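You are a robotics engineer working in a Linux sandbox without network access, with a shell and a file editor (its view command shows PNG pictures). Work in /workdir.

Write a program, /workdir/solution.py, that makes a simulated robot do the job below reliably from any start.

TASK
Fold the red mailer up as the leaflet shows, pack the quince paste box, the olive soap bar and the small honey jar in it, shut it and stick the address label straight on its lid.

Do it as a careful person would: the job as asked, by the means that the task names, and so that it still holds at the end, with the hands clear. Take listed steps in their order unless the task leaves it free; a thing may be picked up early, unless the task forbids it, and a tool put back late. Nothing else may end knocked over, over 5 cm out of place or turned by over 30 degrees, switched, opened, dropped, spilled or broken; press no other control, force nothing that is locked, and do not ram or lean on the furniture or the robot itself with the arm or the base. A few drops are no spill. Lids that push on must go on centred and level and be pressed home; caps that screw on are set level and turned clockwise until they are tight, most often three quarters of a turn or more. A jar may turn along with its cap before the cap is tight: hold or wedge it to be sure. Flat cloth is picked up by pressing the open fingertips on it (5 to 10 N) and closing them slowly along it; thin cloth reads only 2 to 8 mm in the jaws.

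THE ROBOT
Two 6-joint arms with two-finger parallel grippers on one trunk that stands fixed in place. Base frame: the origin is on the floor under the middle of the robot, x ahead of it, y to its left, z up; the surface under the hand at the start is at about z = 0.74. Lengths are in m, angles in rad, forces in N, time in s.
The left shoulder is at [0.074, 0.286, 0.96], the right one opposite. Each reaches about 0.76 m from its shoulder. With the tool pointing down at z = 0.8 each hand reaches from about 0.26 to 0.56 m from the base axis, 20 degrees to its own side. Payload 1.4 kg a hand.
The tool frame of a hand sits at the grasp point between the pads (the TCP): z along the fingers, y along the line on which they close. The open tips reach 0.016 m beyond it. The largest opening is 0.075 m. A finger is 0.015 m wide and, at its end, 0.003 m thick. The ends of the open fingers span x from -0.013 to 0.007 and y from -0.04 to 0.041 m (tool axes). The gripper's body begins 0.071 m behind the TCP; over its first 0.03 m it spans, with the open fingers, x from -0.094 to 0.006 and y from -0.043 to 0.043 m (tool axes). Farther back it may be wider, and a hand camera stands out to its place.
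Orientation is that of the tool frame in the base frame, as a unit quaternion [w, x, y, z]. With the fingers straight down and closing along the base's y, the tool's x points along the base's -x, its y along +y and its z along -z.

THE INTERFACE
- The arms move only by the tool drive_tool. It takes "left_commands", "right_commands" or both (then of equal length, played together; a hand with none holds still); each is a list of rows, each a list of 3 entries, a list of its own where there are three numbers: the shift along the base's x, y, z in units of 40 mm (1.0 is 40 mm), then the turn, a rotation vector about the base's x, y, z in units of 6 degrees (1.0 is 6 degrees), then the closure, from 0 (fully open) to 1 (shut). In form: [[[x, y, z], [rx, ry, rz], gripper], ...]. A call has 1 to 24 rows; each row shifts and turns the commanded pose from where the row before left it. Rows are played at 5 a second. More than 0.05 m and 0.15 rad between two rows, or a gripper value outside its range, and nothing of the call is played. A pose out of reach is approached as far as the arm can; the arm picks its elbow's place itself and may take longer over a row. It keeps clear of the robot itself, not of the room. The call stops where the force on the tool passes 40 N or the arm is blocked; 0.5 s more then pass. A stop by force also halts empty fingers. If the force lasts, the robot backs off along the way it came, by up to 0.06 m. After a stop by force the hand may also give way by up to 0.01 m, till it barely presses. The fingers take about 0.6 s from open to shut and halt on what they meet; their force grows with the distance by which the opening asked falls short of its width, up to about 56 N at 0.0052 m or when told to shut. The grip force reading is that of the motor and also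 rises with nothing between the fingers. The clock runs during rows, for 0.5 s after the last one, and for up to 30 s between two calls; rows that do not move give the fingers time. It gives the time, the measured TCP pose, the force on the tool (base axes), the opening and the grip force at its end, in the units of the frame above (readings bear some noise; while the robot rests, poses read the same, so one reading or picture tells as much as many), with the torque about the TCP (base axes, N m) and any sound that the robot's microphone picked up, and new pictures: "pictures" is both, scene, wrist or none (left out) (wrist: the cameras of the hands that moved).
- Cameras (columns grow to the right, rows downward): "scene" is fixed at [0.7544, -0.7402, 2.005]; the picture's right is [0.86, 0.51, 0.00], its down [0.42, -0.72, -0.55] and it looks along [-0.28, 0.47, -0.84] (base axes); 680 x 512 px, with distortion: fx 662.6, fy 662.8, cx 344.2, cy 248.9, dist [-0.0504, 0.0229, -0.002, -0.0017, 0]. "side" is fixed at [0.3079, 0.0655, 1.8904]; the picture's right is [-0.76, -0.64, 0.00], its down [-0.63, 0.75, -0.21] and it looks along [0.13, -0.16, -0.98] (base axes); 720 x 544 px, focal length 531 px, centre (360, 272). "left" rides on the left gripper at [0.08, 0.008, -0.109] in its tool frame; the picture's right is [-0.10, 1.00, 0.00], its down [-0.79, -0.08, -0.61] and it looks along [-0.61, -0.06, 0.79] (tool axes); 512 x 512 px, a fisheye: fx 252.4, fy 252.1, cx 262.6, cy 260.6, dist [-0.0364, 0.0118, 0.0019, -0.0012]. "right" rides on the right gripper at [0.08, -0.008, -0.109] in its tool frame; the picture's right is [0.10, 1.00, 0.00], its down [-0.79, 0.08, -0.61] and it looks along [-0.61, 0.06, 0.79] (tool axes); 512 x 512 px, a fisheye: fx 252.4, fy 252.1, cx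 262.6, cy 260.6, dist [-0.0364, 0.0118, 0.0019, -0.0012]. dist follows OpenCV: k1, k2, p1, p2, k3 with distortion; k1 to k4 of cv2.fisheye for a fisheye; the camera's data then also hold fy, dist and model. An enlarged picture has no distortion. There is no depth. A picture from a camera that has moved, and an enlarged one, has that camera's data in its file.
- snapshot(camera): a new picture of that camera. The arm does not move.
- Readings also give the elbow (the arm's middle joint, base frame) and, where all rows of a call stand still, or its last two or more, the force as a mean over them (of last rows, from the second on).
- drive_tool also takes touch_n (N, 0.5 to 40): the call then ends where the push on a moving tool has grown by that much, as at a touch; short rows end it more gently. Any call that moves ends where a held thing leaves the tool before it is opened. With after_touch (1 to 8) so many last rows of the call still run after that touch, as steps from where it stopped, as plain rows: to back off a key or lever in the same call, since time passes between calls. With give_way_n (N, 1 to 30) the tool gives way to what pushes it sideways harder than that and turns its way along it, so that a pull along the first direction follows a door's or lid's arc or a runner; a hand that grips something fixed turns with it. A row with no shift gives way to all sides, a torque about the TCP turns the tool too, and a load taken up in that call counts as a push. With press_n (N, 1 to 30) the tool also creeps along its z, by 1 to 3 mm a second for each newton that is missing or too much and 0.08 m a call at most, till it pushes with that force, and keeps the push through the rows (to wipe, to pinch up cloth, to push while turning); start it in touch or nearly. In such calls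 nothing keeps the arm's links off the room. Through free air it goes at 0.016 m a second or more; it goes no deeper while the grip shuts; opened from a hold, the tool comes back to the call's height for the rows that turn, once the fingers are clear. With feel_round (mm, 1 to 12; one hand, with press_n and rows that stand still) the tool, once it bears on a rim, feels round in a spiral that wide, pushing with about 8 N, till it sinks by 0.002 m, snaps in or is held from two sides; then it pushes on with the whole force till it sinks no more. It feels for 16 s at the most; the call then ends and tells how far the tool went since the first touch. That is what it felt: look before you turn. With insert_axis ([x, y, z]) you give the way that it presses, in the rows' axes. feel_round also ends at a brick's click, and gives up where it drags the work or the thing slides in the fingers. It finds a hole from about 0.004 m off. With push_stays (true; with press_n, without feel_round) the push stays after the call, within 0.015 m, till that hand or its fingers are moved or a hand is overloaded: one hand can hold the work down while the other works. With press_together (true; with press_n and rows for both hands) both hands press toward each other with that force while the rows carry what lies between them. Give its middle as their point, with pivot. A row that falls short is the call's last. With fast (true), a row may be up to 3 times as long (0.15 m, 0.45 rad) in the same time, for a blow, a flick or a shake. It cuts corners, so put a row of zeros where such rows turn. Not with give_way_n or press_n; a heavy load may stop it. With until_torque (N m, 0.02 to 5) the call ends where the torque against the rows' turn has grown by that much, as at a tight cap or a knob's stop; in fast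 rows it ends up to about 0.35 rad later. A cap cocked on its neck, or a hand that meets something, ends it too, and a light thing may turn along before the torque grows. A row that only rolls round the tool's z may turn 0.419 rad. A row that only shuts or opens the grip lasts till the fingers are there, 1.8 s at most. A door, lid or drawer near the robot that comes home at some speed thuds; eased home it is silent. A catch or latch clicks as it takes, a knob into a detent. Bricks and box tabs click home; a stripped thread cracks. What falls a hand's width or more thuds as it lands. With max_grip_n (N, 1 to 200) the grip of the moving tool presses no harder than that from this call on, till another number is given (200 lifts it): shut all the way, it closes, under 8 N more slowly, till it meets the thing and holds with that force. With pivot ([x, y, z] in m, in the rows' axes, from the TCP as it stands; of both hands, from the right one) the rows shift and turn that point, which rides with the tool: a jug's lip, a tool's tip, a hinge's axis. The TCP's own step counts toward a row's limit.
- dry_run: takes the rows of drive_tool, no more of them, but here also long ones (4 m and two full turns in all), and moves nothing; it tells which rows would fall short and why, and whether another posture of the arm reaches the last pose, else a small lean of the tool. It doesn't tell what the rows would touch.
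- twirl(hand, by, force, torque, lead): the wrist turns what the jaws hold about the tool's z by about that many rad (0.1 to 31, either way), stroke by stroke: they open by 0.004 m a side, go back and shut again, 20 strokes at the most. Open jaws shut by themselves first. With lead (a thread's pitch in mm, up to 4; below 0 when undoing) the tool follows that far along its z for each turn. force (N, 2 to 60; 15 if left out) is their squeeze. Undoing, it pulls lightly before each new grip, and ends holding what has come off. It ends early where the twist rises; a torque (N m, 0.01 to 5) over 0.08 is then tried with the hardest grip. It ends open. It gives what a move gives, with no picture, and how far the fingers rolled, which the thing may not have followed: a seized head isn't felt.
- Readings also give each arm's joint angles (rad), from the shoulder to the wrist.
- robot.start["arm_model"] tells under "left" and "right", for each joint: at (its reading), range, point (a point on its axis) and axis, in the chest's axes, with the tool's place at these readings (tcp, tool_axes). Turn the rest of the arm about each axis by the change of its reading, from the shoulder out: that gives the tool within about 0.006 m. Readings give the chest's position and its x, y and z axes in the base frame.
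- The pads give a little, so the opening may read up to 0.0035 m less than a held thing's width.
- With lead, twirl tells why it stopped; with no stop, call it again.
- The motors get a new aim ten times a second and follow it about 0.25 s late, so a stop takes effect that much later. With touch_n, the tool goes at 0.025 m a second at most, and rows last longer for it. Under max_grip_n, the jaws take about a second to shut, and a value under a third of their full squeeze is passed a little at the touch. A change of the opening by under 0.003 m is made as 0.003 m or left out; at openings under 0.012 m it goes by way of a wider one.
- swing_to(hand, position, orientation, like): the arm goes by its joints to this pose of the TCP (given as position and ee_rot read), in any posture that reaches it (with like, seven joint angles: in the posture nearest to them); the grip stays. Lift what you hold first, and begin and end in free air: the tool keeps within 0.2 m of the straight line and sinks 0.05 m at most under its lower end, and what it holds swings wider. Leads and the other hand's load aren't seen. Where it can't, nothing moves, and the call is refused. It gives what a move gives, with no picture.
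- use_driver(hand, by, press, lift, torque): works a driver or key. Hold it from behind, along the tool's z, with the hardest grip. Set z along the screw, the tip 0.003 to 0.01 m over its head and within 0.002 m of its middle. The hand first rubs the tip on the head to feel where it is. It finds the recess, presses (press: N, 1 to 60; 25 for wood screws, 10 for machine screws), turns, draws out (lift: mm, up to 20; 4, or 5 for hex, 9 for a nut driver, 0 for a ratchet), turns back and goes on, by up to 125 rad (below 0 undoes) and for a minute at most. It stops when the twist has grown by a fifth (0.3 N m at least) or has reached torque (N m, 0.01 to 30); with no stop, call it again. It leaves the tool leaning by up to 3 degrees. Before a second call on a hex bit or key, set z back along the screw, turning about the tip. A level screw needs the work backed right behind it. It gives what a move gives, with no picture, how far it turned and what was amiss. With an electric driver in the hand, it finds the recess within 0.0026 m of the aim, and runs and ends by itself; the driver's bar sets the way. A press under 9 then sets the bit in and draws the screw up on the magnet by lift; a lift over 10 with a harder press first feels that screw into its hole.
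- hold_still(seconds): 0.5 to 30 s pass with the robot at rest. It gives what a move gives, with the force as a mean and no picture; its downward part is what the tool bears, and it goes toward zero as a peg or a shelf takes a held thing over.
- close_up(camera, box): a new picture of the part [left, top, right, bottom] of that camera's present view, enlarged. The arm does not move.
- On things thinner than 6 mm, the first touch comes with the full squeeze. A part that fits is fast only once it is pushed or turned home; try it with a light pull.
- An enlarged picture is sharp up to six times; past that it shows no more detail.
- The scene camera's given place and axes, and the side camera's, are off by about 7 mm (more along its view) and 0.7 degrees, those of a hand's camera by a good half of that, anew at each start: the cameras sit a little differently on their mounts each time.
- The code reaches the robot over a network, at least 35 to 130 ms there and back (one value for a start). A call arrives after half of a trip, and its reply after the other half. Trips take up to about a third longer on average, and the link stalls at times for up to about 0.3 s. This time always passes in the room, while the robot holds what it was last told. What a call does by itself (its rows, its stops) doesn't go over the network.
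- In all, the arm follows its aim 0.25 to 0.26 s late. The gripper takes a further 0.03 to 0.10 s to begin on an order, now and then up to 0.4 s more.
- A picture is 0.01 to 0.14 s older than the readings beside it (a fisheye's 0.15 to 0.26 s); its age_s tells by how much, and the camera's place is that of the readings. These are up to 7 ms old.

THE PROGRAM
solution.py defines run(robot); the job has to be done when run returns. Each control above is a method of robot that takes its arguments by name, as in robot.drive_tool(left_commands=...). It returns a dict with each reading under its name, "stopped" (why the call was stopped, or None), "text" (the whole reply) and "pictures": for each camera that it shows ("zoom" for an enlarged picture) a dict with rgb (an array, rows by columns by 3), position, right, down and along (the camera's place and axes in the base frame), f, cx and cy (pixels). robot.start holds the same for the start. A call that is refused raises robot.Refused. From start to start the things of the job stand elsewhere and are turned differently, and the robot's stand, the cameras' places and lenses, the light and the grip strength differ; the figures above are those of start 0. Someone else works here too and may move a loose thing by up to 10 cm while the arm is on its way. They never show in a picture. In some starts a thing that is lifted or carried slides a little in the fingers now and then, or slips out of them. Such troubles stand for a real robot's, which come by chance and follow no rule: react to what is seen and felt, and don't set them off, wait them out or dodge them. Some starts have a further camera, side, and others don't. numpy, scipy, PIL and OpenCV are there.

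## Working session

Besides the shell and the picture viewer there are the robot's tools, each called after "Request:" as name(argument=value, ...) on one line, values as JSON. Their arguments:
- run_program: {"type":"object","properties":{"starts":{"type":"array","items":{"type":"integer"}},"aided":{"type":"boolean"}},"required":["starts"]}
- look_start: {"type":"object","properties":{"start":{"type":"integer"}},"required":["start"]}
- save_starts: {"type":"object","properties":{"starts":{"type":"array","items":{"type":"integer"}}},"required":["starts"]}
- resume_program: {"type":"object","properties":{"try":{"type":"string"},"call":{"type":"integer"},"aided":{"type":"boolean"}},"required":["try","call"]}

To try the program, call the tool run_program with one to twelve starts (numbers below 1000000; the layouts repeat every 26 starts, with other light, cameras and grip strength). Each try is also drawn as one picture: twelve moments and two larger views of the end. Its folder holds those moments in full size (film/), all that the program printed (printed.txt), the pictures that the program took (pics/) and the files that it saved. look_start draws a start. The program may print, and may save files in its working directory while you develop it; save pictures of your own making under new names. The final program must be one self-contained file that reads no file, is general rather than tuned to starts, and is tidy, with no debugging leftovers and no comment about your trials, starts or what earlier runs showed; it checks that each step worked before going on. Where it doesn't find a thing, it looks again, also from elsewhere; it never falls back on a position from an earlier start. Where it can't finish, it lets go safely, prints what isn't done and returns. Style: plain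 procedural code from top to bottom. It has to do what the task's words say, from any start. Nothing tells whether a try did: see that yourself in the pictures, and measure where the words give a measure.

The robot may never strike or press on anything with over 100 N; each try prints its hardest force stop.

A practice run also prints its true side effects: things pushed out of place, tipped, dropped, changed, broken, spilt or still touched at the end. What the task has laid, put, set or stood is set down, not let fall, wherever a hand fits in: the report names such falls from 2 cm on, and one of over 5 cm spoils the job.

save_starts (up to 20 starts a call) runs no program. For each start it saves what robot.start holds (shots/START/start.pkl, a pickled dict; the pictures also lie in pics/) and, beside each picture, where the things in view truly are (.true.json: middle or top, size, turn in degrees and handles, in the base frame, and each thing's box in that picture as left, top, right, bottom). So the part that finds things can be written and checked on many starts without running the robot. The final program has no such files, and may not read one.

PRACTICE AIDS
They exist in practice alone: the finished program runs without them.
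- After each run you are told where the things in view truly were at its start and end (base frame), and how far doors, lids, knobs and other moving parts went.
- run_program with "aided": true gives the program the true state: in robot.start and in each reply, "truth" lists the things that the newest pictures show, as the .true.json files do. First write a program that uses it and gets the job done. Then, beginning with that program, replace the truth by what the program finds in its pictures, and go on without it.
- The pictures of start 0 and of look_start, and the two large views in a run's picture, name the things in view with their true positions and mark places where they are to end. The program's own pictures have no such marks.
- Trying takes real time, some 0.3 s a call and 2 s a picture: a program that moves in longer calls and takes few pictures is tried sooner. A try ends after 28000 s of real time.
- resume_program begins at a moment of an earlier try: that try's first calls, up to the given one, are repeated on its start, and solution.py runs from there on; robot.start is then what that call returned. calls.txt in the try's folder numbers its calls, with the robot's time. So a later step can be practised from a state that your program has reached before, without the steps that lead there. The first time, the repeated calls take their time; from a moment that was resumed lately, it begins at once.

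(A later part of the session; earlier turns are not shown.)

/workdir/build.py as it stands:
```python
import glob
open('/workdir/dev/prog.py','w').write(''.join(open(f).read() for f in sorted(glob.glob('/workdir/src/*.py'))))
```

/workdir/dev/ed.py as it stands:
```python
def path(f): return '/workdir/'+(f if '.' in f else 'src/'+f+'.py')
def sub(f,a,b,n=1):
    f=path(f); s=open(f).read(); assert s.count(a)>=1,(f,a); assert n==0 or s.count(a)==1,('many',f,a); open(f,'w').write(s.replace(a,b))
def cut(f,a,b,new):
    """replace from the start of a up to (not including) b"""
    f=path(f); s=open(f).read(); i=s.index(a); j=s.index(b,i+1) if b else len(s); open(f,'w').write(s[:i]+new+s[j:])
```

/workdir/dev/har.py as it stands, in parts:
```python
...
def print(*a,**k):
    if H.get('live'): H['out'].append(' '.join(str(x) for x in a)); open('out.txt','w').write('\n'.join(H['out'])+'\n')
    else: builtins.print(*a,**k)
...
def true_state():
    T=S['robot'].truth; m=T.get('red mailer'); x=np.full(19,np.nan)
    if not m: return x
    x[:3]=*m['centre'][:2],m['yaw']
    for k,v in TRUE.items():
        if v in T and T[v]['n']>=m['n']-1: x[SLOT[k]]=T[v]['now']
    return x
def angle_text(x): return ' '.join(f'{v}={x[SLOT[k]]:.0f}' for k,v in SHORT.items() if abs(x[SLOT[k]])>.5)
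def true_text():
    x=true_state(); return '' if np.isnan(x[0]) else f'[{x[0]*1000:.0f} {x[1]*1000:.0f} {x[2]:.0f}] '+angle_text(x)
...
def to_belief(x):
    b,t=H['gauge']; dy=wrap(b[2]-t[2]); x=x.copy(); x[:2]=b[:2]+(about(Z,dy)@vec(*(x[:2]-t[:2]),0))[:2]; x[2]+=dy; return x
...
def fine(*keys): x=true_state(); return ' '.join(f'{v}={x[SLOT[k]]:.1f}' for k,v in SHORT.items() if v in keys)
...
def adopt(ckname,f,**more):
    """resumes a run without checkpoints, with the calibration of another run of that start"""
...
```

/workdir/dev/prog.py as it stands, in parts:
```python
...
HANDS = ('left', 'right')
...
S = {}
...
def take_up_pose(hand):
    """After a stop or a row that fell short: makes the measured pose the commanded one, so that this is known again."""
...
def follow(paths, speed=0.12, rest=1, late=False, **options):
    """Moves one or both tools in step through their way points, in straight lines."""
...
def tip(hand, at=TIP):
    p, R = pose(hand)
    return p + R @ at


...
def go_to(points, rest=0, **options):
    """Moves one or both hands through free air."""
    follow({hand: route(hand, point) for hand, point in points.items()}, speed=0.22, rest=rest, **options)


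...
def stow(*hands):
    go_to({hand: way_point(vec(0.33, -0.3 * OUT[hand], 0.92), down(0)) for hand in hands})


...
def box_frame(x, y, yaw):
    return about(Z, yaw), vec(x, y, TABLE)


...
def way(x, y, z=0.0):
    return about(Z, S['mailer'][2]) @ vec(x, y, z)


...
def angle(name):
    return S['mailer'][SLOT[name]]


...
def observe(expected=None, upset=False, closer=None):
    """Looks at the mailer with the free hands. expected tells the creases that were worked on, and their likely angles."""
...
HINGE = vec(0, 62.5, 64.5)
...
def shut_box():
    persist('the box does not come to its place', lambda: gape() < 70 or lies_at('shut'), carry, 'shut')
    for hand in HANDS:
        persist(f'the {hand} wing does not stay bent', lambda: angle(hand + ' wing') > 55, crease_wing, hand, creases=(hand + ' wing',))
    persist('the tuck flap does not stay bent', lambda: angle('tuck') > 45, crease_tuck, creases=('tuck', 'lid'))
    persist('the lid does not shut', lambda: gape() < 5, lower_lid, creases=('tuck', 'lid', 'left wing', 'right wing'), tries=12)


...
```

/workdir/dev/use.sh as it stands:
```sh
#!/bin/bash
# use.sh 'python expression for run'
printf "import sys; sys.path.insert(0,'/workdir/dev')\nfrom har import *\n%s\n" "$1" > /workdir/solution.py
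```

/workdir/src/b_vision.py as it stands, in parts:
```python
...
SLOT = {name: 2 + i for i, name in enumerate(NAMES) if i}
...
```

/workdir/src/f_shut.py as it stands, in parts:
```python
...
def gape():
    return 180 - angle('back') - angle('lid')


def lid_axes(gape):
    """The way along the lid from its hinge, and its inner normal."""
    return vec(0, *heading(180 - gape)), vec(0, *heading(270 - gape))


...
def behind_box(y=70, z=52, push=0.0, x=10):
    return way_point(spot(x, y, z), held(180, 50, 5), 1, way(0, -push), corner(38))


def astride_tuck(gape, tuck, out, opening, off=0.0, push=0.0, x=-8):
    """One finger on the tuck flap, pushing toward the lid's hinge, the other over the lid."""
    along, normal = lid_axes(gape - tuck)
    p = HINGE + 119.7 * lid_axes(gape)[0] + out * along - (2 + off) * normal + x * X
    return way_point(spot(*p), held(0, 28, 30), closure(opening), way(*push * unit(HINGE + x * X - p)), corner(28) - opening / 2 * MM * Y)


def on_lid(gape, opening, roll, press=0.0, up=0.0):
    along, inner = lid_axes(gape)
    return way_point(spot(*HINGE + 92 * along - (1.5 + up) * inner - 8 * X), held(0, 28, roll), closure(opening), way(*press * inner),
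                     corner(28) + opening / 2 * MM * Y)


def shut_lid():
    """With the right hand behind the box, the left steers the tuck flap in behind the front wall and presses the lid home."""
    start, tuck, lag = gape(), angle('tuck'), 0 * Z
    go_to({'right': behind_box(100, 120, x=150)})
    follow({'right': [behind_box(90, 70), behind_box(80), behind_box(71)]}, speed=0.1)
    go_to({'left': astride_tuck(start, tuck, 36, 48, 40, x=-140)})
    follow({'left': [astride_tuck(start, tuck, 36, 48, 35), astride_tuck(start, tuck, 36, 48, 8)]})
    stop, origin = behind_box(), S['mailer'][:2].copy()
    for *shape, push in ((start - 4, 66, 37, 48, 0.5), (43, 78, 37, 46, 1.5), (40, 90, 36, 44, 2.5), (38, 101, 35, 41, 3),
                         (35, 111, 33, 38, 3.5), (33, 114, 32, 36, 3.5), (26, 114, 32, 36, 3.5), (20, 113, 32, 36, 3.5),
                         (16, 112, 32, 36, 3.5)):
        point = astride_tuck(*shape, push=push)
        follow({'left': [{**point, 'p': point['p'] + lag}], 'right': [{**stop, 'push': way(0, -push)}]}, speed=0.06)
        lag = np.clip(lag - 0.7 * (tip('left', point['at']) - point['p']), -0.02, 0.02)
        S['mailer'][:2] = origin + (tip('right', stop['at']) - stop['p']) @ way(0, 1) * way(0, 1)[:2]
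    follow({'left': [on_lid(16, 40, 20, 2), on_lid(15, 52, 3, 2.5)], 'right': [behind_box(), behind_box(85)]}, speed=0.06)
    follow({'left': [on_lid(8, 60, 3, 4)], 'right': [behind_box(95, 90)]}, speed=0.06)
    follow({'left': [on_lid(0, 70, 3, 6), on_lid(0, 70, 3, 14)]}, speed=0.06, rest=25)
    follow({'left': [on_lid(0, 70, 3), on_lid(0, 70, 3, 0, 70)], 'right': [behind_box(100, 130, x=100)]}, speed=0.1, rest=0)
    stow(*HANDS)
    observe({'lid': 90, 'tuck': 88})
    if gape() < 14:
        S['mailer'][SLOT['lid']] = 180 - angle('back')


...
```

```bash
cd /workdir; cat > dev/p5229.py <<'E'
from har import *
def again(bias=0,dx=0,first_out=None):
    def go():
        r=S['robot']
        for h in HANDS: take_up_pose(h)
        r.snapshot(camera='scene'); t=to_belief(true_state()); S['mailer'][:3]=t[:3]; S['mailer'][SLOT['tuck']]=60; S['mailer'][SLOT['lid']]=38
        for k in 'left wing','right wing': S['mailer'][SLOT[k]]=87
        stow(*HANDS); observe({'lid': 38, 'left wing': 87, 'right wing': 87}); print(angle_text(S['mailer']))
        S['mailer'][SLOT['lid']]+=bias; S['mailer'][0]+=dx
        if first_out:
            old=P.astride_tuck
            P.astride_tuck=lambda gape,tuck,out,*a,**k: old(gape,tuck,first_out,*a,**k)
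            P.shut_lid(); P.astride_tuck=old; print('forced',true_text())
        P.shut_box(); builtins.print(true_text())
    return go
E
dev/use.sh "from p5229 import *
run=adopt('121_start5229/ck_packed',again(0,0,16))"
```

```text
(no output)
```

Request:
resume_program(try="120_start5229", call=821, aided=true)

```text
start 5229: the program ran to its end; ended at 2032 s after 343 calls; force stops 0; side effects: none; picture: runs/129_start5229/film.png
truly, at the start (base frame, m): red mailer middle [0.332, 0.036, 0.741], turned -80.0 degrees; quince paste box middle [0.263, 0.446, 0.749], turned 131.0 degrees; red mailer inside top [0.336, 0.036, 0.743], turned -80.0 degrees; olive soap bar middle [0.359, 0.36, 0.749], turned -65.0 degrees; small honey jar middle [0.247, -0.275, 0.759], turned -104.0 degrees; address label middle [0.333, -0.383, 0.815], turned -110.0 degrees; red mailer right outer wall middle [0.353, -0.092, 0.741], turned to 0.0 degrees (shut 90.0, open 0.0); red mailer right wall top middle [0.359, -0.127, 0.741], turned to 0.0 degrees (shut 90.0, open 0.0); red mailer left back ear middle [0.402, 0.172, 0.741], turned to 0.0 degrees (shut 90.0, open 0.0); red mailer left outer wall middle [0.31, 0.164, 0.741], turned to 0.0 degrees (shut 90.0, open 0.0); red mailer right front ear middle [0.262, -0.1, 0.741], turned to -0.0 degrees (shut 90.0, open 0.0); red mailer left wall top middle [0.305, 0.198, 0.741], turned to 0.0 degrees (shut 90.0, open 0.0); red mailer right inner wall middle [0.365, -0.161, 0.741], turned to 0.0 degrees (shut 90.0, open 0.0); red mailer left inner wall middle [0.299, 0.232, 0.741], turned to 0.0 degrees (shut 90.0, open 0.0); red mailer right back ear middle [0.443, -0.07, 0.741], turned to 0.0 degrees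 (shut 90.0, open 0.0); red mailer left front ear middle [0.221, 0.141, 0.741], turned to -0.0 degrees (shut 90.0, open 0.0)
truly, at the end (base frame, m): red mailer middle [0.499, -0.029, 0.741], turned -124.0 degrees; quince paste box middle [0.508, 0.02, 0.752], turned -25.0 degrees; red mailer inside top [0.502, -0.031, 0.743], turned -124.0 degrees; address label middle [0.333, -0.383, 0.815], turned -110.0 degrees; label feeder middle [0.372, -0.396, 0.777], turned -110.0 degrees; red mailer right wall top middle [0.445, -0.108, 0.804], turned to 92.9 degrees (shut 90.0, open 0.0); red mailer right lid wing middle [0.446, -0.099, 0.813], turned to 88.3 degrees (shut 90.0, open 0.0); red mailer right outer wall middle [0.443, -0.111, 0.773], turned to 89.6 degrees (shut 90.0, open 0.0); red mailer tuck flap middle [0.44, 0.01, 0.853], turned to 48.2 degrees (shut 90.0, open 0.0); red mailer lid middle [0.505, -0.034, 0.834], turned to 59.8 degrees (shut 90.0, open 0.0); red mailer left lid wing middle [0.544, 0.046, 0.813], turned to 88.3 degrees (shut 90.0, open 0.0); red mailer front wall middle [0.448, 0.005, 0.773], turned to 91.0 degrees (shut 90.0, open 0.0); red mailer left wall top middle [0.552, 0.05, 0.804], turned to 94.1 degrees (shut 90.0, open 0.0); red mailer left outer wall middle [0.554, 0.052, 0.773], turned to 89.6 degrees (shut 90.0, open 0.0); red mailer left inner wall middle [0.55, 0.047, 0.773], turned to 85.2 degrees (shut 90.0, open 0.0)
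truly, parts that move: red mailer right outer wall turns from 90 (shut) to 0 (open) degrees: 0 at the start, 0 to 89.6 on the way, 89.6 at the end; red mailer right wall top turns from 90 (shut) to 0 (open) degrees: 0 at the start, 0 to 93.7 on the way, 92.9 at the end; red mailer left back ear turns from 90 (shut) to 0 (open) degrees: 0 at the start, 0 to 0 on the way, 0 at the end; red mailer left outer wall turns from 90 (shut) to 0 (open) degrees: 0 at the start, 0 to 89.6 on the way, 89.6 at the end; red mailer right front ear turns from 90 (shut) to 0 (open) degrees: -0 at the start, -0 to -0 on the way, -0 at the end; red mailer left wall top turns from 90 (shut) to 0 (open) degrees: 0 at the start, 0 to 94.8 on the way, 94.1 at the end; red mailer right inner wall turns from 90 (shut) to 0 (open) degrees: 0 at the start, 0 to 86.5 on the way, 86.5 at the end; red mailer left inner wall turns from 90 (shut) to 0 (open) degrees: 0 at the start, 0 to 85.2 on the way, 85.2 at the end
Trouble('the lid does not shut')
```

```bash
cd /workdir; cat runs/129_start5229/out.txt | cut -c1-160; python3 dev/lg.py 129_start5229 12 90 lid,tk,box | grep -v "^[0-9]* [a-z_]* *$" | cut -c1-150
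```

```text
9  n508 0.86 e(1 -1 0.3)  [387 18 -90] LO=90 LT=95 LI=84 RO=90 RT=94 RI=86 lid=36 lw=86 rw=86 tk=61
F=88 B=94 lf=90 rf=89 lb=86 rb=86 LO=91 LT=92 LI=88 RO=90 RT=92 RI=88 lid=34 lw=85 rw=85 tk=63
35 shut_lid n453 0.92 e(3 -0 0.6)  [390 18 -91] F=91 lid=59 lw=88 rw=88 tk=48
forced [390 18 -91] F=91 LO=90 LT=95 RO=90 RT=94 RI=86 lid=59 lw=88 rw=88 tk=48
61 lower_lid/shut_lid n448 0.91 e(2 0 0.5)  [400 17 -94] 
86 lower_lid/shut_lid n429 0.89 e(3 -0 0.3)  [409 17 -98] 
111 lower_lid/shut_lid n445 0.87 e(2 1 -0.2)  [421 12 -101] 
136 lower_lid/shut_lid n468 0.91 e(2 1 0.7)  [432 6 -103] 
161 lower_lid/shut_lid n473 0.92 e(2 1 -0.1)  [440 2 -104] 
186 lower_lid/shut_lid n467 0.89 e(2 1 0.3)  [449 -4 -106] 
211 lower_lid/shut_lid n467 0.86 e(2 2 0.3)  [457 -9 -108] 
237 lower_lid/shut_lid n432 0.85 e(1 2 1.0)  [466 -13 -111] 
263 lower_lid/shut_lid n418 0.88 e(2 2 0.3) F-4 [475 -18 -113] 
289 lower_lid/shut_lid n441 0.87 e(3 1 0.7) F-5 [483 -20 -118] 
316 lower_lid/shut_lid n426 0.87 e(2 1 1.0) F-6 [491 -23 -122] 
342 lower_lid/shut_lid n409 0.87 e(2 1 0.6) F-5 [499 -29 -124] 
go:14>shut_box:2186>persist:1296 Trouble('the lid does not shut')
== ck z call 343 t=2031.6 real=758
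12 shut_lid r(3 72 58)e(0 -1 -1)w0 lid=36 tk=61 box=386 18 -90
15 shut_lid l(2 -14 167)e(0 -2 0)w48 r(2 70 59)e(-1 -2 -0)w0 lid=40 tk=70
16 shut_lid l(1 -24 155)e(0 -2 1)w45 r(1 68 59)e(-1 -3 -1)w0 lid=47 tk=73 box=388 17 -90
17 shut_lid l(0 -29 144)e(-0 -3 1)w45 lid=52 tk=78
18 shut_lid l(-0 -32 137)e(-1 -5 -0)w41 lid=55 tk=83
19 shut_lid l(-0 -32 129)e(-1 -6 -1)w39 lid=58 tk=93
20 shut_lid l(0 -36 122)e(-2 -8 -5)w36 lid=61 tk=95 box=389 18 -90
21 shut_lid l(0 -39 111)e(-3 -9 -6)w36 r(-1 67 59)e(-2 -2 -1)w0 lid=66 tk=94 box=389 17 -91
22 shut_lid l(0 -42 101)e(-4 -9 -6)w36 lid=72 tk=90
23 shut_lid l(0 -44 94)e(-6 -10 -5)w36 lid=75 tk=88 box=390 17 -91
24 shut_lid l(2 -54 92)e(1 2 -1)w52 r(2 81 60)e(0 -1 1)w0 tk=61
25 shut_lid l(1 -65 77)e(-2 -2 -4)w60 r(2 92 97)e(-0 -1 -1)w0 lid=84 tk=60 box=390 18 -91
26 shut_lid l(-1 -69 69)e(-3 0 1)w70 lid=87 tk=36
27 shut_lid r(3 92 99)e(0 -0 0)w0 
28 shut_lid l(0 -66 140)e(-2 2 1)w70 r(94 98 138)e(1 -2 -1)w0 lid=59 tk=48
37 shut_lid r(143 107 127)e(1 1 0)w0 
38 shut_lid r(2 74 56)e(-0 -1 -3)w0 
39 shut_lid l(-133 -71 166)e(-3 -2 -1)w48 
40 shut_lid l(-0 -59 133)e(-1 -2 -3)w48 
41 shut_lid l(1 -56 107)e(-0 -3 -1)w48 r(1 69 55)e(-1 -4 -4)w0 lid=65 tk=65
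42 shut_lid l(2 -34 145)e(1 3 2)w46 lid=59 tk=61
43 shut_lid l(1 -36 132)e(1 3 3)w46 r(1 68 56)e(-1 -6 -4)w0 lid=62
44 shut_lid l(1 -41 120)e(-1 0 1)w41 lid=67 tk=64 box=391 19 -92
45 shut_lid l(1 -43 109)e(-2 -8 -5)w38 lid=72 tk=67
46 shut_lid l(1 -43 104)e(-4 -14 -9)w36 r(-1 68 57)e(-1 -4 -2)w0 lid=73 tk=72 box=392 19 -93
47 shut_lid l(2 -45 92)e(-7 -17 -13)w36 r(-1 66 57)e(-2 -3 -2)w0 lid=80 box=395 20 -94
48 shut_lid l(1 -45 83)e(-10 -19 -13)w36 lid=83 box=396 20 -94
49 shut_lid l(3 -46 81)e(-10 -19 -9)w36 lid=84 box=400 18 -94
50 shut_lid l(2 -59 91)e(-1 -2 -2)w50 r(-2 81 60)e(-1 -1 1)w0 lid=77 tk=61 box=399 17 -94
51 shut_lid l(2 -68 76)e(-2 -4 -5)w58 r(-4 90 97)e(-1 -2 -2)w0 lid=86 tk=58
52 shut_lid l(1 -73 70)e(-4 -3 2)w70 lid=87 tk=36 box=400 17 -94
54 shut_lid l(5 -65 143)e(1 4 3)w70 r(87 101 136)e(-1 -1 -2)w0 lid=60 tk=48
63 shut_lid r(143 105 126)e(1 0 -1)w0 
64 shut_lid r(1 73 56)e(0 -2 -3)w0 box=398 18 -95
65 shut_lid l(-132 -72 164)e(-3 -2 -2)w48 
66 shut_lid l(3 -60 133)e(1 -4 -2)w48 
67 shut_lid l(3 -56 107)e(2 -3 -0)w48 r(2 70 55)e(1 -4 -4)w0 lid=65 tk=67
68 shut_lid l(2 -33 145)e(1 3 2)w48 lid=58 tk=61 box=399 18 -95
69 shut_lid l(2 -37 130)e(1 4 2)w45 r(1 67 56)e(-1 -5 -4)w0 lid=63 box=400 18 -95
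70 shut_lid l(3 -39 122)e(1 2 2)w41 lid=67 tk=62 box=400 19 -96
71 shut_lid l(3 -43 110)e(1 -5 -3)w38 lid=72 tk=63 box=401 19 -96
72 shut_lid l(2 -44 105)e(-1 -10 -8)w36 r(-0 66 58)e(-0 -3 -2)w0 lid=74 tk=65 box=403 19 -97
73 shut_lid l(2 -45 93)e(-3 -14 -11)w36 lid=80 tk=66 box=404 19 -97
74 shut_lid l(3 -45 82)e(-5 -16 -13)w36 lid=85 box=405 19 -98
75 shut_lid l(3 -46 80)e(-6 -17 -9)w36 box=409 17 -98
76 shut_lid l(3 -59 91)e(-1 -2 -2)w52 r(-1 80 60)e(1 -1 1)w0 lid=77 tk=61
77 shut_lid l(2 -70 75)e(-4 -5 -6)w61 r(-3 89 99)e(0 -2 0)w0 lid=86 tk=56
78 shut_lid l(2 -73 70)e(-4 -3 2)w70 lid=87 tk=34
80 shut_lid l(5 -67 140)e(-1 3 1)w70 r(89 101 138)e(3 -1 -0)w0 lid=60 tk=48
88 shut_lid r(144 103 127)e(2 -2 0)w0 
89 shut_lid r(3 73 57)e(0 -0 -3)w0 
90 shut_lid l(-134 -72 163)e(-3 -3 -2)w48 
```

```bash
cd /workdir; cat > dev/p5229.py <<'E'
from har import *
def shut(path,land=36):
    start, tuck, lag = gape(), angle('tuck'), 0 * Z; print('shut from',round(start),round(tuck))
    go_to({'right': behind_box(100, 120, x=150)})
    follow({'right': [behind_box(90, 70), behind_box(80), behind_box(71)]}, speed=0.1)
    go_to({'left': astride_tuck(start, tuck, land, 48, 40, x=-140)})
    follow({'left': [astride_tuck(start, tuck, land, 48, 35), astride_tuck(start, tuck, land, 48, 8)]})
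    stop, origin = behind_box(), S['mailer'][:2].copy()
    for *shape, push in path(start):
        point = astride_tuck(*shape, push=push)
        follow({'left': [{**point, 'p': point['p'] + lag}], 'right': [{**stop, 'push': way(0, -push)}]}, speed=0.06)
        err=tip('left', point['at']) - point['p']
        lag = np.clip(lag - 0.7 * err, -0.02, 0.02)
        S['mailer'][:2] = origin + (tip('right', stop['at']) - stop['p']) @ way(0, 1) * way(0, 1)[:2]
        x=true_state(); g=90-x[SLOT['lid']]; t=x[SLOT['tuck']]; end=HINGE+119.7*lid_axes(g)[0]; al,no=lid_axes(g-t); tp=end+55.7*al
        B,o=box_frame(*to_belief(x)[:3]); f=B.T@(tip('left',point['at'])-o)*1000
        print(f'  plan {shape[0]:.0f},{shape[1]:.0f},{shape[2]:.0f} true {g:.0f},{t:.0f} d={(f-end)@al:.0f} off={-(f-end)@no:.0f} tip({tp[1]:.0f} {tp[2]:.0f}) err({err@way(0,1)*1000:.0f} {err[2]*1000:.0f})')
    follow({'left': [on_lid(16, 40, 20, 2), on_lid(15, 52, 3, 2.5)], 'right': [behind_box(), behind_box(85)]}, speed=0.06)
    follow({'left': [on_lid(8, 60, 3, 4)], 'right': [behind_box(95, 90)]}, speed=0.06)
    follow({'left': [on_lid(0, 70, 3, 6), on_lid(0, 70, 3, 14)]}, speed=0.06, rest=25)
    follow({'left': [on_lid(0, 70, 3), on_lid(0, 70, 3, 0, 70)], 'right': [behind_box(100, 130, x=100)]}, speed=0.1, rest=0)
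    stow(*HANDS)
    observe({'lid': 90, 'tuck': 88}); print('end',true_text()[:16],fine('lid','tk'))
    return gape()<14
END=((26, 114, 32, 36, 3.5), (20, 113, 32, 36, 3.5),(16, 112, 32, 36, 3.5))
OLD=lambda start:((start - 4, 66, 37, 48, 0.5), (43, 78, 37, 46, 1.5), (40, 90, 36, 44, 2.5), (38, 101, 35, 41, 3),(35, 111, 33, 38, 3.5), (33, 114, 32, 36, 3.5))+END
BAD=lambda start:[(a,b,16,d,e) for a,b,c,d,e in OLD(start)]
def ready():
    r=S['robot']
    for h in HANDS: take_up_pose(h)
    r.snapshot(camera='scene'); t=to_belief(true_state()); S['mailer'][:3]=t[:3]; S['mailer'][SLOT['tuck']]=60; S['mailer'][SLOT['lid']]=38
    for k in 'left wing','right wing': S['mailer'][SLOT[k]]=87
    stow(*HANDS); observe({'lid': 38, 'left wing': 87, 'right wing': 87})
def tries(*paths):
    def go():
        ready()
        for p in paths:
            if shut(*p): break
    return adopt('121_start5229/ck_packed',go)
A=lambda s:((s-4,66,40,48,.5),(min(43,s-9),78,40,46,1.5),(min(40,s-12),90,38,44,2.5),(min(40,s-2),96,36,42,3),(min(41,s+7),101,34,41,3),(41,107,32,39,3.5),(39,112,32,38,3.5),(34,114,32,36,3.5))+END
B=lambda s:((s-6,62,46,48,.5),(s-12,76,46,46,1.5),(s-16,88,44,44,2.5),(s-8,94,42,42,3),(s,99,40,41,3),(34,104,38,39,3.5),(41,110,34,38,3.5),(36,114,32,36,3.5))+END
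E
dev/use.sh "from p5229 import *
run=tries((BAD,16),(A,40),(B,45))"
```

```text
(no output)
```

Request:
resume_program(try="120_start5229", call=821, aided=true)

```text
start 5229: the program ran to its end; ended at 1395 s after 36 calls; force stops 0; side effects: none; picture: runs/130_start5229/film.png
truly, at the start (base frame, m): red mailer middle [0.332, 0.036, 0.741], turned -80.0 degrees; quince paste box middle [0.263, 0.446, 0.749], turned 131.0 degrees; red mailer inside top [0.336, 0.036, 0.743], turned -80.0 degrees; olive soap bar middle [0.359, 0.36, 0.749], turned -65.0 degrees; small honey jar middle [0.247, -0.275, 0.759], turned -104.0 degrees; address label middle [0.333, -0.383, 0.815], turned -110.0 degrees; red mailer right outer wall middle [0.353, -0.092, 0.741], turned to 0.0 degrees (shut 90.0, open 0.0); red mailer right wall top middle [0.359, -0.127, 0.741], turned to 0.0 degrees (shut 90.0, open 0.0); red mailer left back ear middle [0.402, 0.172, 0.741], turned to 0.0 degrees (shut 90.0, open 0.0); red mailer left outer wall middle [0.31, 0.164, 0.741], turned to 0.0 degrees (shut 90.0, open 0.0); red mailer right front ear middle [0.262, -0.1, 0.741], turned to -0.0 degrees (shut 90.0, open 0.0); red mailer left wall top middle [0.305, 0.198, 0.741], turned to 0.0 degrees (shut 90.0, open 0.0); red mailer right inner wall middle [0.365, -0.161, 0.741], turned to 0.0 degrees (shut 90.0, open 0.0); red mailer left inner wall middle [0.299, 0.232, 0.741], turned to 0.0 degrees (shut 90.0, open 0.0); red mailer right back ear middle [0.443, -0.07, 0.741], turned to 0.0 degrees (shut 90.0, open 0.0); red mailer left front ear middle [0.221, 0.141, 0.741], turned to -0.0 degrees (shut 90.0, open 0.0)
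truly, at the end (base frame, m): red mailer middle [0.387, 0.021, 0.741], turned -91.0 degrees; address label middle [0.333, -0.383, 0.815], turned -110.0 degrees; label feeder middle [0.372, -0.396, 0.777], turned -110.0 degrees; red mailer left wall top middle [0.388, 0.116, 0.804], turned to 94.7 degrees (shut 90.0, open 0.0); red mailer left outer wall middle [0.388, 0.12, 0.773], turned to 89.6 degrees (shut 90.0, open 0.0); red mailer left lid wing middle [0.388, 0.108, 0.779], turned to 89.0 degrees (shut 90.0, open 0.0); red mailer left inner wall middle [0.388, 0.112, 0.773], turned to 84.7 degrees (shut 90.0, open 0.0); red mailer right wall top middle [0.386, -0.074, 0.804], turned to 93.6 degrees (shut 90.0, open 0.0); red mailer right outer wall middle [0.386, -0.077, 0.773], turned to 89.6 degrees (shut 90.0, open 0.0); red mailer right inner wall middle [0.386, -0.07, 0.773], turned to 85.7 degrees (shut 90.0, open 0.0); red mailer right lid wing middle [0.386, -0.066, 0.779], turned to 89.0 degrees (shut 90.0, open 0.0); red mailer lid middle [0.387, 0.021, 0.802], turned to 91.3 degrees (shut 90.0, open 0.0); red mailer front wall middle [0.325, 0.022, 0.773], turned to 89.3 degrees (shut 90.0, open 0.0); red mailer tuck flap middle [0.328, 0.022, 0.772], turned to 88.2 degrees (shut 90.0, open 0.0); red mailer back wall middle [0.448, 0.021, 0.773], turned to 90.9 degrees (shut 90.0, open 0.0)
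truly, parts that move: red mailer right outer wall turns from 90 (shut) to 0 (open) degrees: 0 at the start, 0 to 89.6 on the way, 89.6 at the end; red mailer right wall top turns from 90 (shut) to 0 (open) degrees: 0 at the start, 0 to 93.7 on the way, 93.6 at the end; red mailer left back ear turns from 90 (shut) to 0 (open) degrees: 0 at the start, 0 to 0 on the way, 0 at the end; red mailer left outer wall turns from 90 (shut) to 0 (open) degrees: 0 at the start, 0 to 89.6 on the way, 89.6 at the end; red mailer right front ear turns from 90 (shut) to 0 (open) degrees: -0 at the start, -0 to -0 on the way, -0 at the end; red mailer left wall top turns from 90 (shut) to 0 (open) degrees: 0 at the start, 0 to 94.8 on the way, 94.7 at the end; red mailer right inner wall turns from 90 (shut) to 0 (open) degrees: 0 at the start, 0 to 85.7 on the way, 85.7 at the end; red mailer left inner wall turns from 90 (shut) to 0 (open) degrees: 0 at the start, 0 to 84.7 on the way, 84.7 at the end
```

```bash
cd /workdir; cat runs/130_start5229/out.txt | cut -c1-120
```

```text
9  n507 0.87 e(1 -1 0.3)  [387 18 -90] LO=90 LT=95 LI=84 RO=90 RT=94 RI=86 lid=36 lw=86 rw=86 tk=61
shut from 53 63
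  plan 49,66,16 true 51,69 d=18 off=3 tip(-65 140) err(-1 3)
  plan 43,78,16 true 42,74 d=18 off=2 tip(-74 115) err(-3 -2)
  plan 40,90,16 true 38,81 d=16 off=2 tip(-72 100) err(-2 -1)
  plan 38,101,16 true 35,86 d=15 off=1 tip(-71 90) err(-3 -2)
  plan 35,111,16 true 33,94 d=15 off=1 tip(-64 81) err(-2 -1)
  plan 33,114,16 true 30,98 d=14 off=1 tip(-62 73) err(-2 -2)
  plan 26,114,16 true 28,98 d=15 off=0 tip(-62 68) err(1 5)
  plan 20,113,16 true 28,101 d=29 off=1 tip(-60 67) err(4 4)
  plan 16,112,16 true 28,104 d=29 off=0 tip(-56 66) err(5 10)
35  n607 0.85 e(0 0 0.9) lid-10 lw-4 rw-4 [387 21 -91] F=89 lid=91 lw=89 rw=89
end [387 21 -91] F=8 lid=91.3 tk=nan
== ck z call 36 t=1394.6 real=75
```

```bash
cd /workdir; cat >> dev/p5229.py <<'E'
WORSE=lambda start:[(a-8,min(b,88),16,d,e) for a,b,c,d,e in OLD(start)][:7]
E
dev/use.sh "from p5229 import *
run=tries((OLD,36))"
```

```text
(no output)
```

Request:
resume_program(try="120_start5229", call=821, aided=true)

```text
start 5229: the program ran to its end; ended at 1395 s after 36 calls; force stops 0; side effects: none; picture: runs/131_start5229/film.png
truly, at the start (base frame, m): red mailer middle [0.332, 0.036, 0.741], turned -80.0 degrees; quince paste box middle [0.263, 0.446, 0.749], turned 131.0 degrees; red mailer inside top [0.336, 0.036, 0.743], turned -80.0 degrees; olive soap bar middle [0.359, 0.36, 0.749], turned -65.0 degrees; small honey jar middle [0.247, -0.275, 0.759], turned -104.0 degrees; address label middle [0.333, -0.383, 0.815], turned -110.0 degrees; red mailer right outer wall middle [0.353, -0.092, 0.741], turned to 0.0 degrees (shut 90.0, open 0.0); red mailer right wall top middle [0.359, -0.127, 0.741], turned to 0.0 degrees (shut 90.0, open 0.0); red mailer left back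 ear middle [0.402, 0.172, 0.741], turned to 0.0 degrees (shut 90.0, open 0.0); red mailer left outer wall middle [0.31, 0.164, 0.741], turned to 0.0 degrees (shut 90.0, open 0.0); red mailer right front ear middle [0.262, -0.1, 0.741], turned to -0.0 degrees (shut 90.0, open 0.0); red mailer left wall top middle [0.305, 0.198, 0.741], turned to 0.0 degrees (shut 90.0, open 0.0); red mailer right inner wall middle [0.365, -0.161, 0.741], turned to 0.0 degrees (shut 90.0, open 0.0); red mailer left inner wall middle [0.299, 0.232, 0.741], turned to 0.0 degrees (shut 90.0, open 0.0); red mailer right back ear middle [0.443, -0.07, 0.741], turned to 0.0 degrees (shut 90.0, open 0.0); red mailer left front ear middle [0.221, 0.141, 0.741], turned to -0.0 degrees (shut 90.0, open 0.0)
truly, at the end (base frame, m): red mailer middle [0.384, 0.018, 0.742], turned -90.0 degrees; address label middle [0.333, -0.383, 0.815], turned -110.0 degrees; label feeder middle [0.372, -0.396, 0.777], turned -110.0 degrees; red mailer left wall top middle [0.384, 0.114, 0.804], turned to 94.8 degrees (shut 90.0, open 0.0); red mailer left outer wall middle [0.384, 0.117, 0.773], turned to 89.6 degrees (shut 90.0, open 0.0); red mailer left lid wing middle [0.384, 0.106, 0.779], turned to 89.0 degrees (shut 90.0, open 0.0); red mailer left inner wall middle [0.384, 0.11, 0.773], turned to 84.5 degrees (shut 90.0, open 0.0); red mailer right wall top middle [0.384, -0.077, 0.804], turned to 93.7 degrees (shut 90.0, open 0.0); red mailer right outer wall middle [0.384, -0.08, 0.773], turned to 89.6 degrees (shut 90.0, open 0.0); red mailer right inner wall middle [0.384, -0.073, 0.773], turned to 85.7 degrees (shut 90.0, open 0.0); red mailer right lid wing middle [0.384, -0.069, 0.779], turned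 to 89.0 degrees (shut 90.0, open 0.0); red mailer lid middle [0.384, 0.018, 0.802], turned to 91.1 degrees (shut 90.0, open 0.0); red mailer front wall middle [0.322, 0.018, 0.773], turned to 89.2 degrees (shut 90.0, open 0.0); red mailer tuck flap middle [0.325, 0.018, 0.772], turned to 88.5 degrees (shut 90.0, open 0.0); red mailer back wall middle [0.445, 0.019, 0.773], turned to 91.1 degrees (shut 90.0, open 0.0)
truly, parts that move: red mailer right outer wall turns from 90 (shut) to 0 (open) degrees: 0 at the start, 0 to 89.6 on the way, 89.6 at the end; red mailer right wall top turns from 90 (shut) to 0 (open) degrees: 0 at the start, 0 to 93.7 on the way, 93.7 at the end; red mailer left back ear turns from 90 (shut) to 0 (open) degrees: 0 at the start, 0 to 0 on the way, 0 at the end; red mailer left outer wall turns from 90 (shut) to 0 (open) degrees: 0 at the start, 0 to 89.6 on the way, 89.6 at the end; red mailer right front ear turns from 90 (shut) to 0 (open) degrees: -0 at the start, -0 to -0 on the way, -0 at the end; red mailer left wall top turns from 90 (shut) to 0 (open) degrees: 0 at the start, 0 to 94.8 on the way, 94.8 at the end; red mailer right inner wall turns from 90 (shut) to 0 (open) degrees: 0 at the start, 0 to 85.7 on the way, 85.7 at the end; red mailer left inner wall turns from 90 (shut) to 0 (open) degrees: 0 at the start, 0 to 84.5 on the way, 84.5 at the end
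```

```bash
cd /workdir; cat runs/131_start5229/out.txt | cut -c1-120; dev/use.sh "from p5229 import *
run=tries((WORSE,16),(A,40),(B,45))"
```

```text
9  n508 0.86 e(1 -1 0.3)  [387 18 -90] LO=90 LT=95 LI=84 RO=90 RT=94 RI=86 lid=36 lw=86 rw=86 tk=61
shut from 53 62
  plan 49,66,37 true 51,70 d=38 off=3 tip(-66 139) err(-0 2)
  plan 43,78,37 true 43,78 d=36 off=3 tip(-71 114) err(2 1)
  plan 40,90,36 true 40,90 d=35 off=3 tip(-65 99) err(1 2)
  plan 38,101,35 true 37,99 d=35 off=2 tip(-59 87) err(0 -1)
  plan 35,111,33 true 34,106 d=34 off=2 tip(-54 79) err(-2 -1)
  plan 33,114,32 true 34,109 d=34 off=3 tip(-51 77) err(-1 1)
  plan 26,114,32 true 28,116 d=32 off=2 tip(-45 64) err(4 3)
  plan 20,113,32 true 22,118 d=32 off=2 tip(-43 54) err(6 5)
  plan 16,112,32 true 15,115 d=28 off=3 tip(-43 41) err(4 2)
35  n609 0.83 e(0 0 0.6) lid-10 lw-4 rw-4 [384 18 -90] F=89 lid=91 lw=89 rw=89
end [384 18 -90] F=8 lid=91.1 tk=nan
== ck z call 36 t=1395.0 real=72
```

Request:
resume_program(try="120_start5229", call=821, aided=true)

```text
start 5229: the program ran to its end; ended at 1450 s after 62 calls; force stops 0; side effects: none; picture: runs/132_start5229/film.png
truly, at the start (base frame, m): red mailer middle [0.332, 0.036, 0.741], turned -80.0 degrees; quince paste box middle [0.263, 0.446, 0.749], turned 131.0 degrees; red mailer inside top [0.336, 0.036, 0.743], turned -80.0 degrees; olive soap bar middle [0.359, 0.36, 0.749], turned -65.0 degrees; small honey jar middle [0.247, -0.275, 0.759], turned -104.0 degrees; address label middle [0.333, -0.383, 0.815], turned -110.0 degrees; red mailer right outer wall middle [0.353, -0.092, 0.741], turned to 0.0 degrees (shut 90.0, open 0.0); red mailer right wall top middle [0.359, -0.127, 0.741], turned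 to 0.0 degrees (shut 90.0, open 0.0); red mailer left back ear middle [0.402, 0.172, 0.741], turned to 0.0 degrees (shut 90.0, open 0.0); red mailer left outer wall middle [0.31, 0.164, 0.741], turned to 0.0 degrees (shut 90.0, open 0.0); red mailer right front ear middle [0.262, -0.1, 0.741], turned to -0.0 degrees (shut 90.0, open 0.0); red mailer left wall top middle [0.305, 0.198, 0.741], turned to 0.0 degrees (shut 90.0, open 0.0); red mailer right inner wall middle [0.365, -0.161, 0.741], turned to 0.0 degrees (shut 90.0, open 0.0); red mailer left inner wall middle [0.299, 0.232, 0.741], turned to 0.0 degrees (shut 90.0, open 0.0); red mailer right back ear middle [0.443, -0.07, 0.741], turned to 0.0 degrees (shut 90.0, open 0.0); red mailer left front ear middle [0.221, 0.141, 0.741], turned to -0.0 degrees (shut 90.0, open 0.0)
truly, at the end (base frame, m): red mailer middle [0.39, 0.019, 0.742], turned -92.0 degrees; address label middle [0.333, -0.383, 0.815], turned -110.0 degrees; label feeder middle [0.372, -0.396, 0.777], turned -110.0 degrees; red mailer left wall top middle [0.394, 0.114, 0.804], turned to 94.8 degrees (shut 90.0, open 0.0); red mailer left outer wall middle [0.394, 0.117, 0.773], turned to 89.6 degrees (shut 90.0, open 0.0); red mailer left lid wing middle [0.394, 0.106, 0.779], turned to 89.0 degrees (shut 90.0, open 0.0); red mailer left inner wall middle [0.394, 0.11, 0.773], turned to 84.6 degrees (shut 90.0, open 0.0); red mailer right wall top middle [0.386, -0.076, 0.804], turned to 93.6 degrees (shut 90.0, open 0.0); red mailer right outer wall middle [0.386, -0.08, 0.773], turned to 89.6 degrees (shut 90.0, open 0.0); red mailer right inner wall middle [0.387, -0.072, 0.773], turned to 85.7 degrees (shut 90.0, open 0.0);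 red mailer right lid wing middle [0.387, -0.069, 0.779], turned to 89.0 degrees (shut 90.0, open 0.0); red mailer lid middle [0.391, 0.019, 0.802], turned to 91.4 degrees (shut 90.0, open 0.0); red mailer front wall middle [0.328, 0.021, 0.773], turned to 89.5 degrees (shut 90.0, open 0.0); red mailer tuck flap middle [0.331, 0.021, 0.772], turned to 88.2 degrees (shut 90.0, open 0.0); red mailer back wall middle [0.451, 0.017, 0.773], turned to 90.8 degrees (shut 90.0, open 0.0)
truly, parts that move: red mailer right outer wall turns from 90 (shut) to 0 (open) degrees: 0 at the start, 0 to 89.6 on the way, 89.6 at the end; red mailer right wall top turns from 90 (shut) to 0 (open) degrees: 0 at the start, 0 to 93.7 on the way, 93.6 at the end; red mailer left back ear turns from 90 (shut) to 0 (open) degrees: 0 at the start, 0 to 0 on the way, 0 at the end; red mailer left outer wall turns from 90 (shut) to 0 (open) degrees: 0 at the start, 0 to 89.6 on the way, 89.6 at the end; red mailer right front ear turns from 90 (shut) to 0 (open) degrees: -0 at the start, -0 to -0 on the way, -0 at the end; red mailer left wall top turns from 90 (shut) to 0 (open) degrees: 0 at the start, 0 to 94.8 on the way, 94.8 at the end; red mailer right inner wall turns from 90 (shut) to 0 (open) degrees: 0 at the start, 0 to 85.7 on the way, 85.7 at the end; red mailer left inner wall turns from 90 (shut) to 0 (open) degrees: 0 at the start, 0 to 84.6 on the way, 84.6 at the end
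```

```bash
cd /workdir; cat runs/132_start5229/out.txt | cut -c1-120
```

```text
9  n516 0.87 e(1 -1 0.4)  [387 18 -90] LO=90 LT=95 LI=84 RO=90 RT=94 RI=86 lid=36 lw=86 rw=86 tk=61
shut from 53 63
  plan 41,66,16 true 41,68 d=18 off=3 tip(-78 117) err(-4 -1)
  plan 35,78,16 true 36,72 d=18 off=3 tip(-80 101) err(-1 2)
  plan 32,88,16 true 31,78 d=15 off=1 tip(-78 85) err(-0 -1)
  plan 30,88,16 true 30,80 d=16 off=1 tip(-77 81) err(1 1)
  plan 27,88,16 true 26,82 d=15 off=2 tip(-76 71) err(2 -0)
  plan 25,88,16 true 25,84 d=16 off=3 tip(-75 67) err(2 0)
  plan 18,88,16 true 18,84 d=16 off=3 tip(-74 50) err(2 1)
33  n448 0.92 e(2 -1 0.3)  [390 18 -90] F=91 lid=59 lw=88 rw=88 tk=48
end [390 18 -90] F=9 lid=59.2 tk=48.2
shut from 29 49
  plan 25,66,40 true 26,67 d=42 off=2 tip(-87 81) err(-4 0)
  plan 20,78,40 true 18,71 d=36 off=2 tip(-85 57) err(0 1)
  plan 17,90,38 true 12,82 d=29 off=1 tip(-74 38) err(1 -0)
  plan 27,96,36 true 22,88 d=27 off=1 tip(-71 59) err(1 -1)
  plan 36,101,34 true 32,92 d=28 off=2 tip(-67 79) err(-2 -1)
  plan 41,107,32 true 36,97 d=28 off=2 tip(-61 87) err(-4 -3)
  plan 39,112,32 true 36,105 d=28 off=2 tip(-55 84) err(-1 0)
  plan 34,114,32 true 31,110 d=27 off=2 tip(-50 72) err(1 -0)
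  plan 26,114,32 true 24,110 d=26 off=1 tip(-50 58) err(2 2)
  plan 20,113,32 true 19,110 d=27 off=1 tip(-50 48) err(2 3)
  plan 16,112,32 true 11,108 d=23 off=1 tip(-49 32) err(1 -0)
61  n585 0.83 e(0 -0 0.3) lid-10 [390 19 -92] F=90 lid=91 tk=88
end [390 19 -92] F=9 lid=91.4 tk=nan
== ck z call 62 t=1450.0 real=133
```

```bash
cd /workdir; python3 - <<'E'
import sys; sys.path.insert(0,'dev')
from ed import *
cut('f_shut','    for *shape, push in ((start - 4','        point = astride_tuck(*shape','''    bending = (start - 4, 66, 37, 48, 0.5), (min(43, start - 9), 78, 37, 46, 1.5), (min(40, start - 12), 90, 36, 44, 2.5)
    lifting = (min(40, start - 2), 96, 36, 42, 3), (min(40, start + 7), 101, 35, 41, 3), (40, 107, 34, 39, 3.5), (38, 112, 33, 38, 3.5)
    entering = (33, 114, 32, 36, 3.5), (26, 114, 32, 36, 3.5), (20, 113, 32, 36, 3.5), (16, 112, 32, 36, 3.5)
    for *shape, push in bending + lifting + entering:
''')
open('dev/p5229.py','a').write('''
def real(force):
    def go():
        ready()
        if force: shut(WORSE,16)
        P.shut_box(); print(true_text())
    return adopt('121_start5229/ck_packed',go)
''')
E
python3 build.py; dev/use.sh "from p5229 import *
run=real(True)"; sed -n '/^def shut_lid/,/^def lower_lid/p' src/f_shut.py
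```

```text
def shut_lid():
    """With the right hand behind the box, the left steers the tuck flap in behind the front wall and presses the lid home."""
    start, tuck, lag = gape(), angle('tuck'), 0 * Z
    go_to({'right': behind_box(100, 120, x=150)})
    follow({'right': [behind_box(90, 70), behind_box(80), behind_box(71)]}, speed=0.1)
    go_to({'left': astride_tuck(start, tuck, 36, 48, 40, x=-140)})
    follow({'left': [astride_tuck(start, tuck, 36, 48, 35), astride_tuck(start, tuck, 36, 48, 8)]})
    stop, origin = behind_box(), S['mailer'][:2].copy()
    bending = (start - 4, 66, 37, 48, 0.5), (min(43, start - 9), 78, 37, 46, 1.5), (min(40, start - 12), 90, 36, 44, 2.5)
    lifting = (min(40, start - 2), 96, 36, 42, 3), (min(40, start + 7), 101, 35, 41, 3), (40, 107, 34, 39, 3.5), (38, 112, 33, 38, 3.5)
    entering = (33, 114, 32, 36, 3.5), (26, 114, 32, 36, 3.5), (20, 113, 32, 36, 3.5), (16, 112, 32, 36, 3.5)
    for *shape, push in bending + lifting + entering:
        point = astride_tuck(*shape, push=push)
        follow({'left': [{**point, 'p': point['p'] + lag}], 'right': [{**stop, 'push': way(0, -push)}]}, speed=0.06)
        lag = np.clip(lag - 0.7 * (tip('left', point['at']) - point['p']), -0.02, 0.02)
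        S['mailer'][:2] = origin + (tip('right', stop['at']) - stop['p']) @ way(0, 1) * way(0, 1)[:2]
    follow({'left': [on_lid(16, 40, 20, 2), on_lid(15, 52, 3, 2.5)], 'right': [behind_box(), behind_box(85)]}, speed=0.06)
    follow({'left': [on_lid(8, 60, 3, 4)], 'right': [behind_box(95, 90)]}, speed=0.06)
    follow({'left': [on_lid(0, 70, 3, 6), on_lid(0, 70, 3, 14)]}, speed=0.06, rest=25)
    follow({'left': [on_lid(0, 70, 3), on_lid(0, 70, 3, 0, 70)], 'right': [behind_box(100, 130, x=100)]}, speed=0.1, rest=0)
    stow(*HANDS)
    observe({'lid': 90, 'tuck': 88})
    if gape() < 14:
        S['mailer'][SLOT['lid']] = 180 - angle('back')


def lower_lid():
```

Request:
resume_program(try="120_start5229", call=821, aided=true)

```text
start 5229: the program ran to its end; ended at 1451 s after 62 calls; force stops 0; side effects: none; picture: runs/133_start5229/film.png
truly, at the start (base frame, m): red mailer middle [0.332, 0.036, 0.741], turned -80.0 degrees; quince paste box middle [0.263, 0.446, 0.749], turned 131.0 degrees; red mailer inside top [0.336, 0.036, 0.743], turned -80.0 degrees; olive soap bar middle [0.359, 0.36, 0.749], turned -65.0 degrees; small honey jar middle [0.247, -0.275, 0.759], turned -104.0 degrees; address label middle [0.333, -0.383, 0.815], turned -110.0 degrees; red mailer right outer wall middle [0.353, -0.092, 0.741], turned to 0.0 degrees (shut 90.0, open 0.0); red mailer right wall top middle [0.359, -0.127, 0.741], turned to 0.0 degrees (shut 90.0, open 0.0); red mailer left back ear middle [0.402, 0.172, 0.741], turned to 0.0 degrees (shut 90.0, open 0.0); red mailer left outer wall middle [0.31, 0.164, 0.741], turned to 0.0 degrees (shut 90.0, open 0.0); red mailer right front ear middle [0.262, -0.1, 0.741], turned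 to -0.0 degrees (shut 90.0, open 0.0); red mailer left wall top middle [0.305, 0.198, 0.741], turned to 0.0 degrees (shut 90.0, open 0.0); red mailer right inner wall middle [0.365, -0.161, 0.741], turned to 0.0 degrees (shut 90.0, open 0.0); red mailer left inner wall middle [0.299, 0.232, 0.741], turned to 0.0 degrees (shut 90.0, open 0.0); red mailer right back ear middle [0.443, -0.07, 0.741], turned to 0.0 degrees (shut 90.0, open 0.0); red mailer left front ear middle [0.221, 0.141, 0.741], turned to -0.0 degrees (shut 90.0, open 0.0)
truly, at the end (base frame, m): red mailer middle [0.389, 0.019, 0.742], turned -91.0 degrees; address label middle [0.333, -0.383, 0.815], turned -110.0 degrees; label feeder middle [0.372, -0.396, 0.777], turned -110.0 degrees; red mailer left wall top middle [0.391, 0.114, 0.804], turned to 94.8 degrees (shut 90.0, open 0.0); red mailer left outer wall middle [0.391, 0.117, 0.773], turned to 89.6 degrees (shut 90.0, open 0.0); red mailer left lid wing middle [0.391, 0.106, 0.779], turned to 89.0 degrees (shut 90.0, open 0.0); red mailer left inner wall middle [0.391, 0.11, 0.773], turned to 84.6 degrees (shut 90.0, open 0.0); red mailer right wall top middle [0.386, -0.076, 0.804], turned to 93.6 degrees (shut 90.0, open 0.0); red mailer right outer wall middle [0.386, -0.08, 0.773], turned to 89.6 degrees (shut 90.0, open 0.0); red mailer right inner wall middle [0.386, -0.073, 0.773], turned to 85.7 degrees (shut 90.0, open 0.0); red mailer right lid wing middle [0.387, -0.069, 0.779], turned to 89.0 degrees (shut 90.0, open 0.0); red mailer lid middle [0.389, 0.019, 0.802], turned to 91.3 degrees (shut 90.0, open 0.0); red mailer front wall middle [0.327, 0.02, 0.773], turned to 89.4 degrees (shut 90.0, open 0.0); red mailer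 tuck flap middle [0.33, 0.02, 0.772], turned to 88.3 degrees (shut 90.0, open 0.0); red mailer back wall middle [0.45, 0.017, 0.773], turned to 90.9 degrees (shut 90.0, open 0.0)
truly, parts that move: red mailer right outer wall turns from 90 (shut) to 0 (open) degrees: 0 at the start, 0 to 89.6 on the way, 89.6 at the end; red mailer right wall top turns from 90 (shut) to 0 (open) degrees: 0 at the start, 0 to 93.7 on the way, 93.6 at the end; red mailer left back ear turns from 90 (shut) to 0 (open) degrees: 0 at the start, 0 to 0 on the way, 0 at the end; red mailer left outer wall turns from 90 (shut) to 0 (open) degrees: 0 at the start, 0 to 89.6 on the way, 89.6 at the end; red mailer right front ear turns from 90 (shut) to 0 (open) degrees: -0 at the start, -0 to -0 on the way, -0 at the end; red mailer left wall top turns from 90 (shut) to 0 (open) degrees: 0 at the start, 0 to 94.8 on the way, 94.8 at the end; red mailer right inner wall turns from 90 (shut) to 0 (open) degrees: 0 at the start, 0 to 85.7 on the way, 85.7 at the end; red mailer left inner wall turns from 90 (shut) to 0 (open) degrees: 0 at the start, 0 to 84.6 on the way, 84.6 at the end
```

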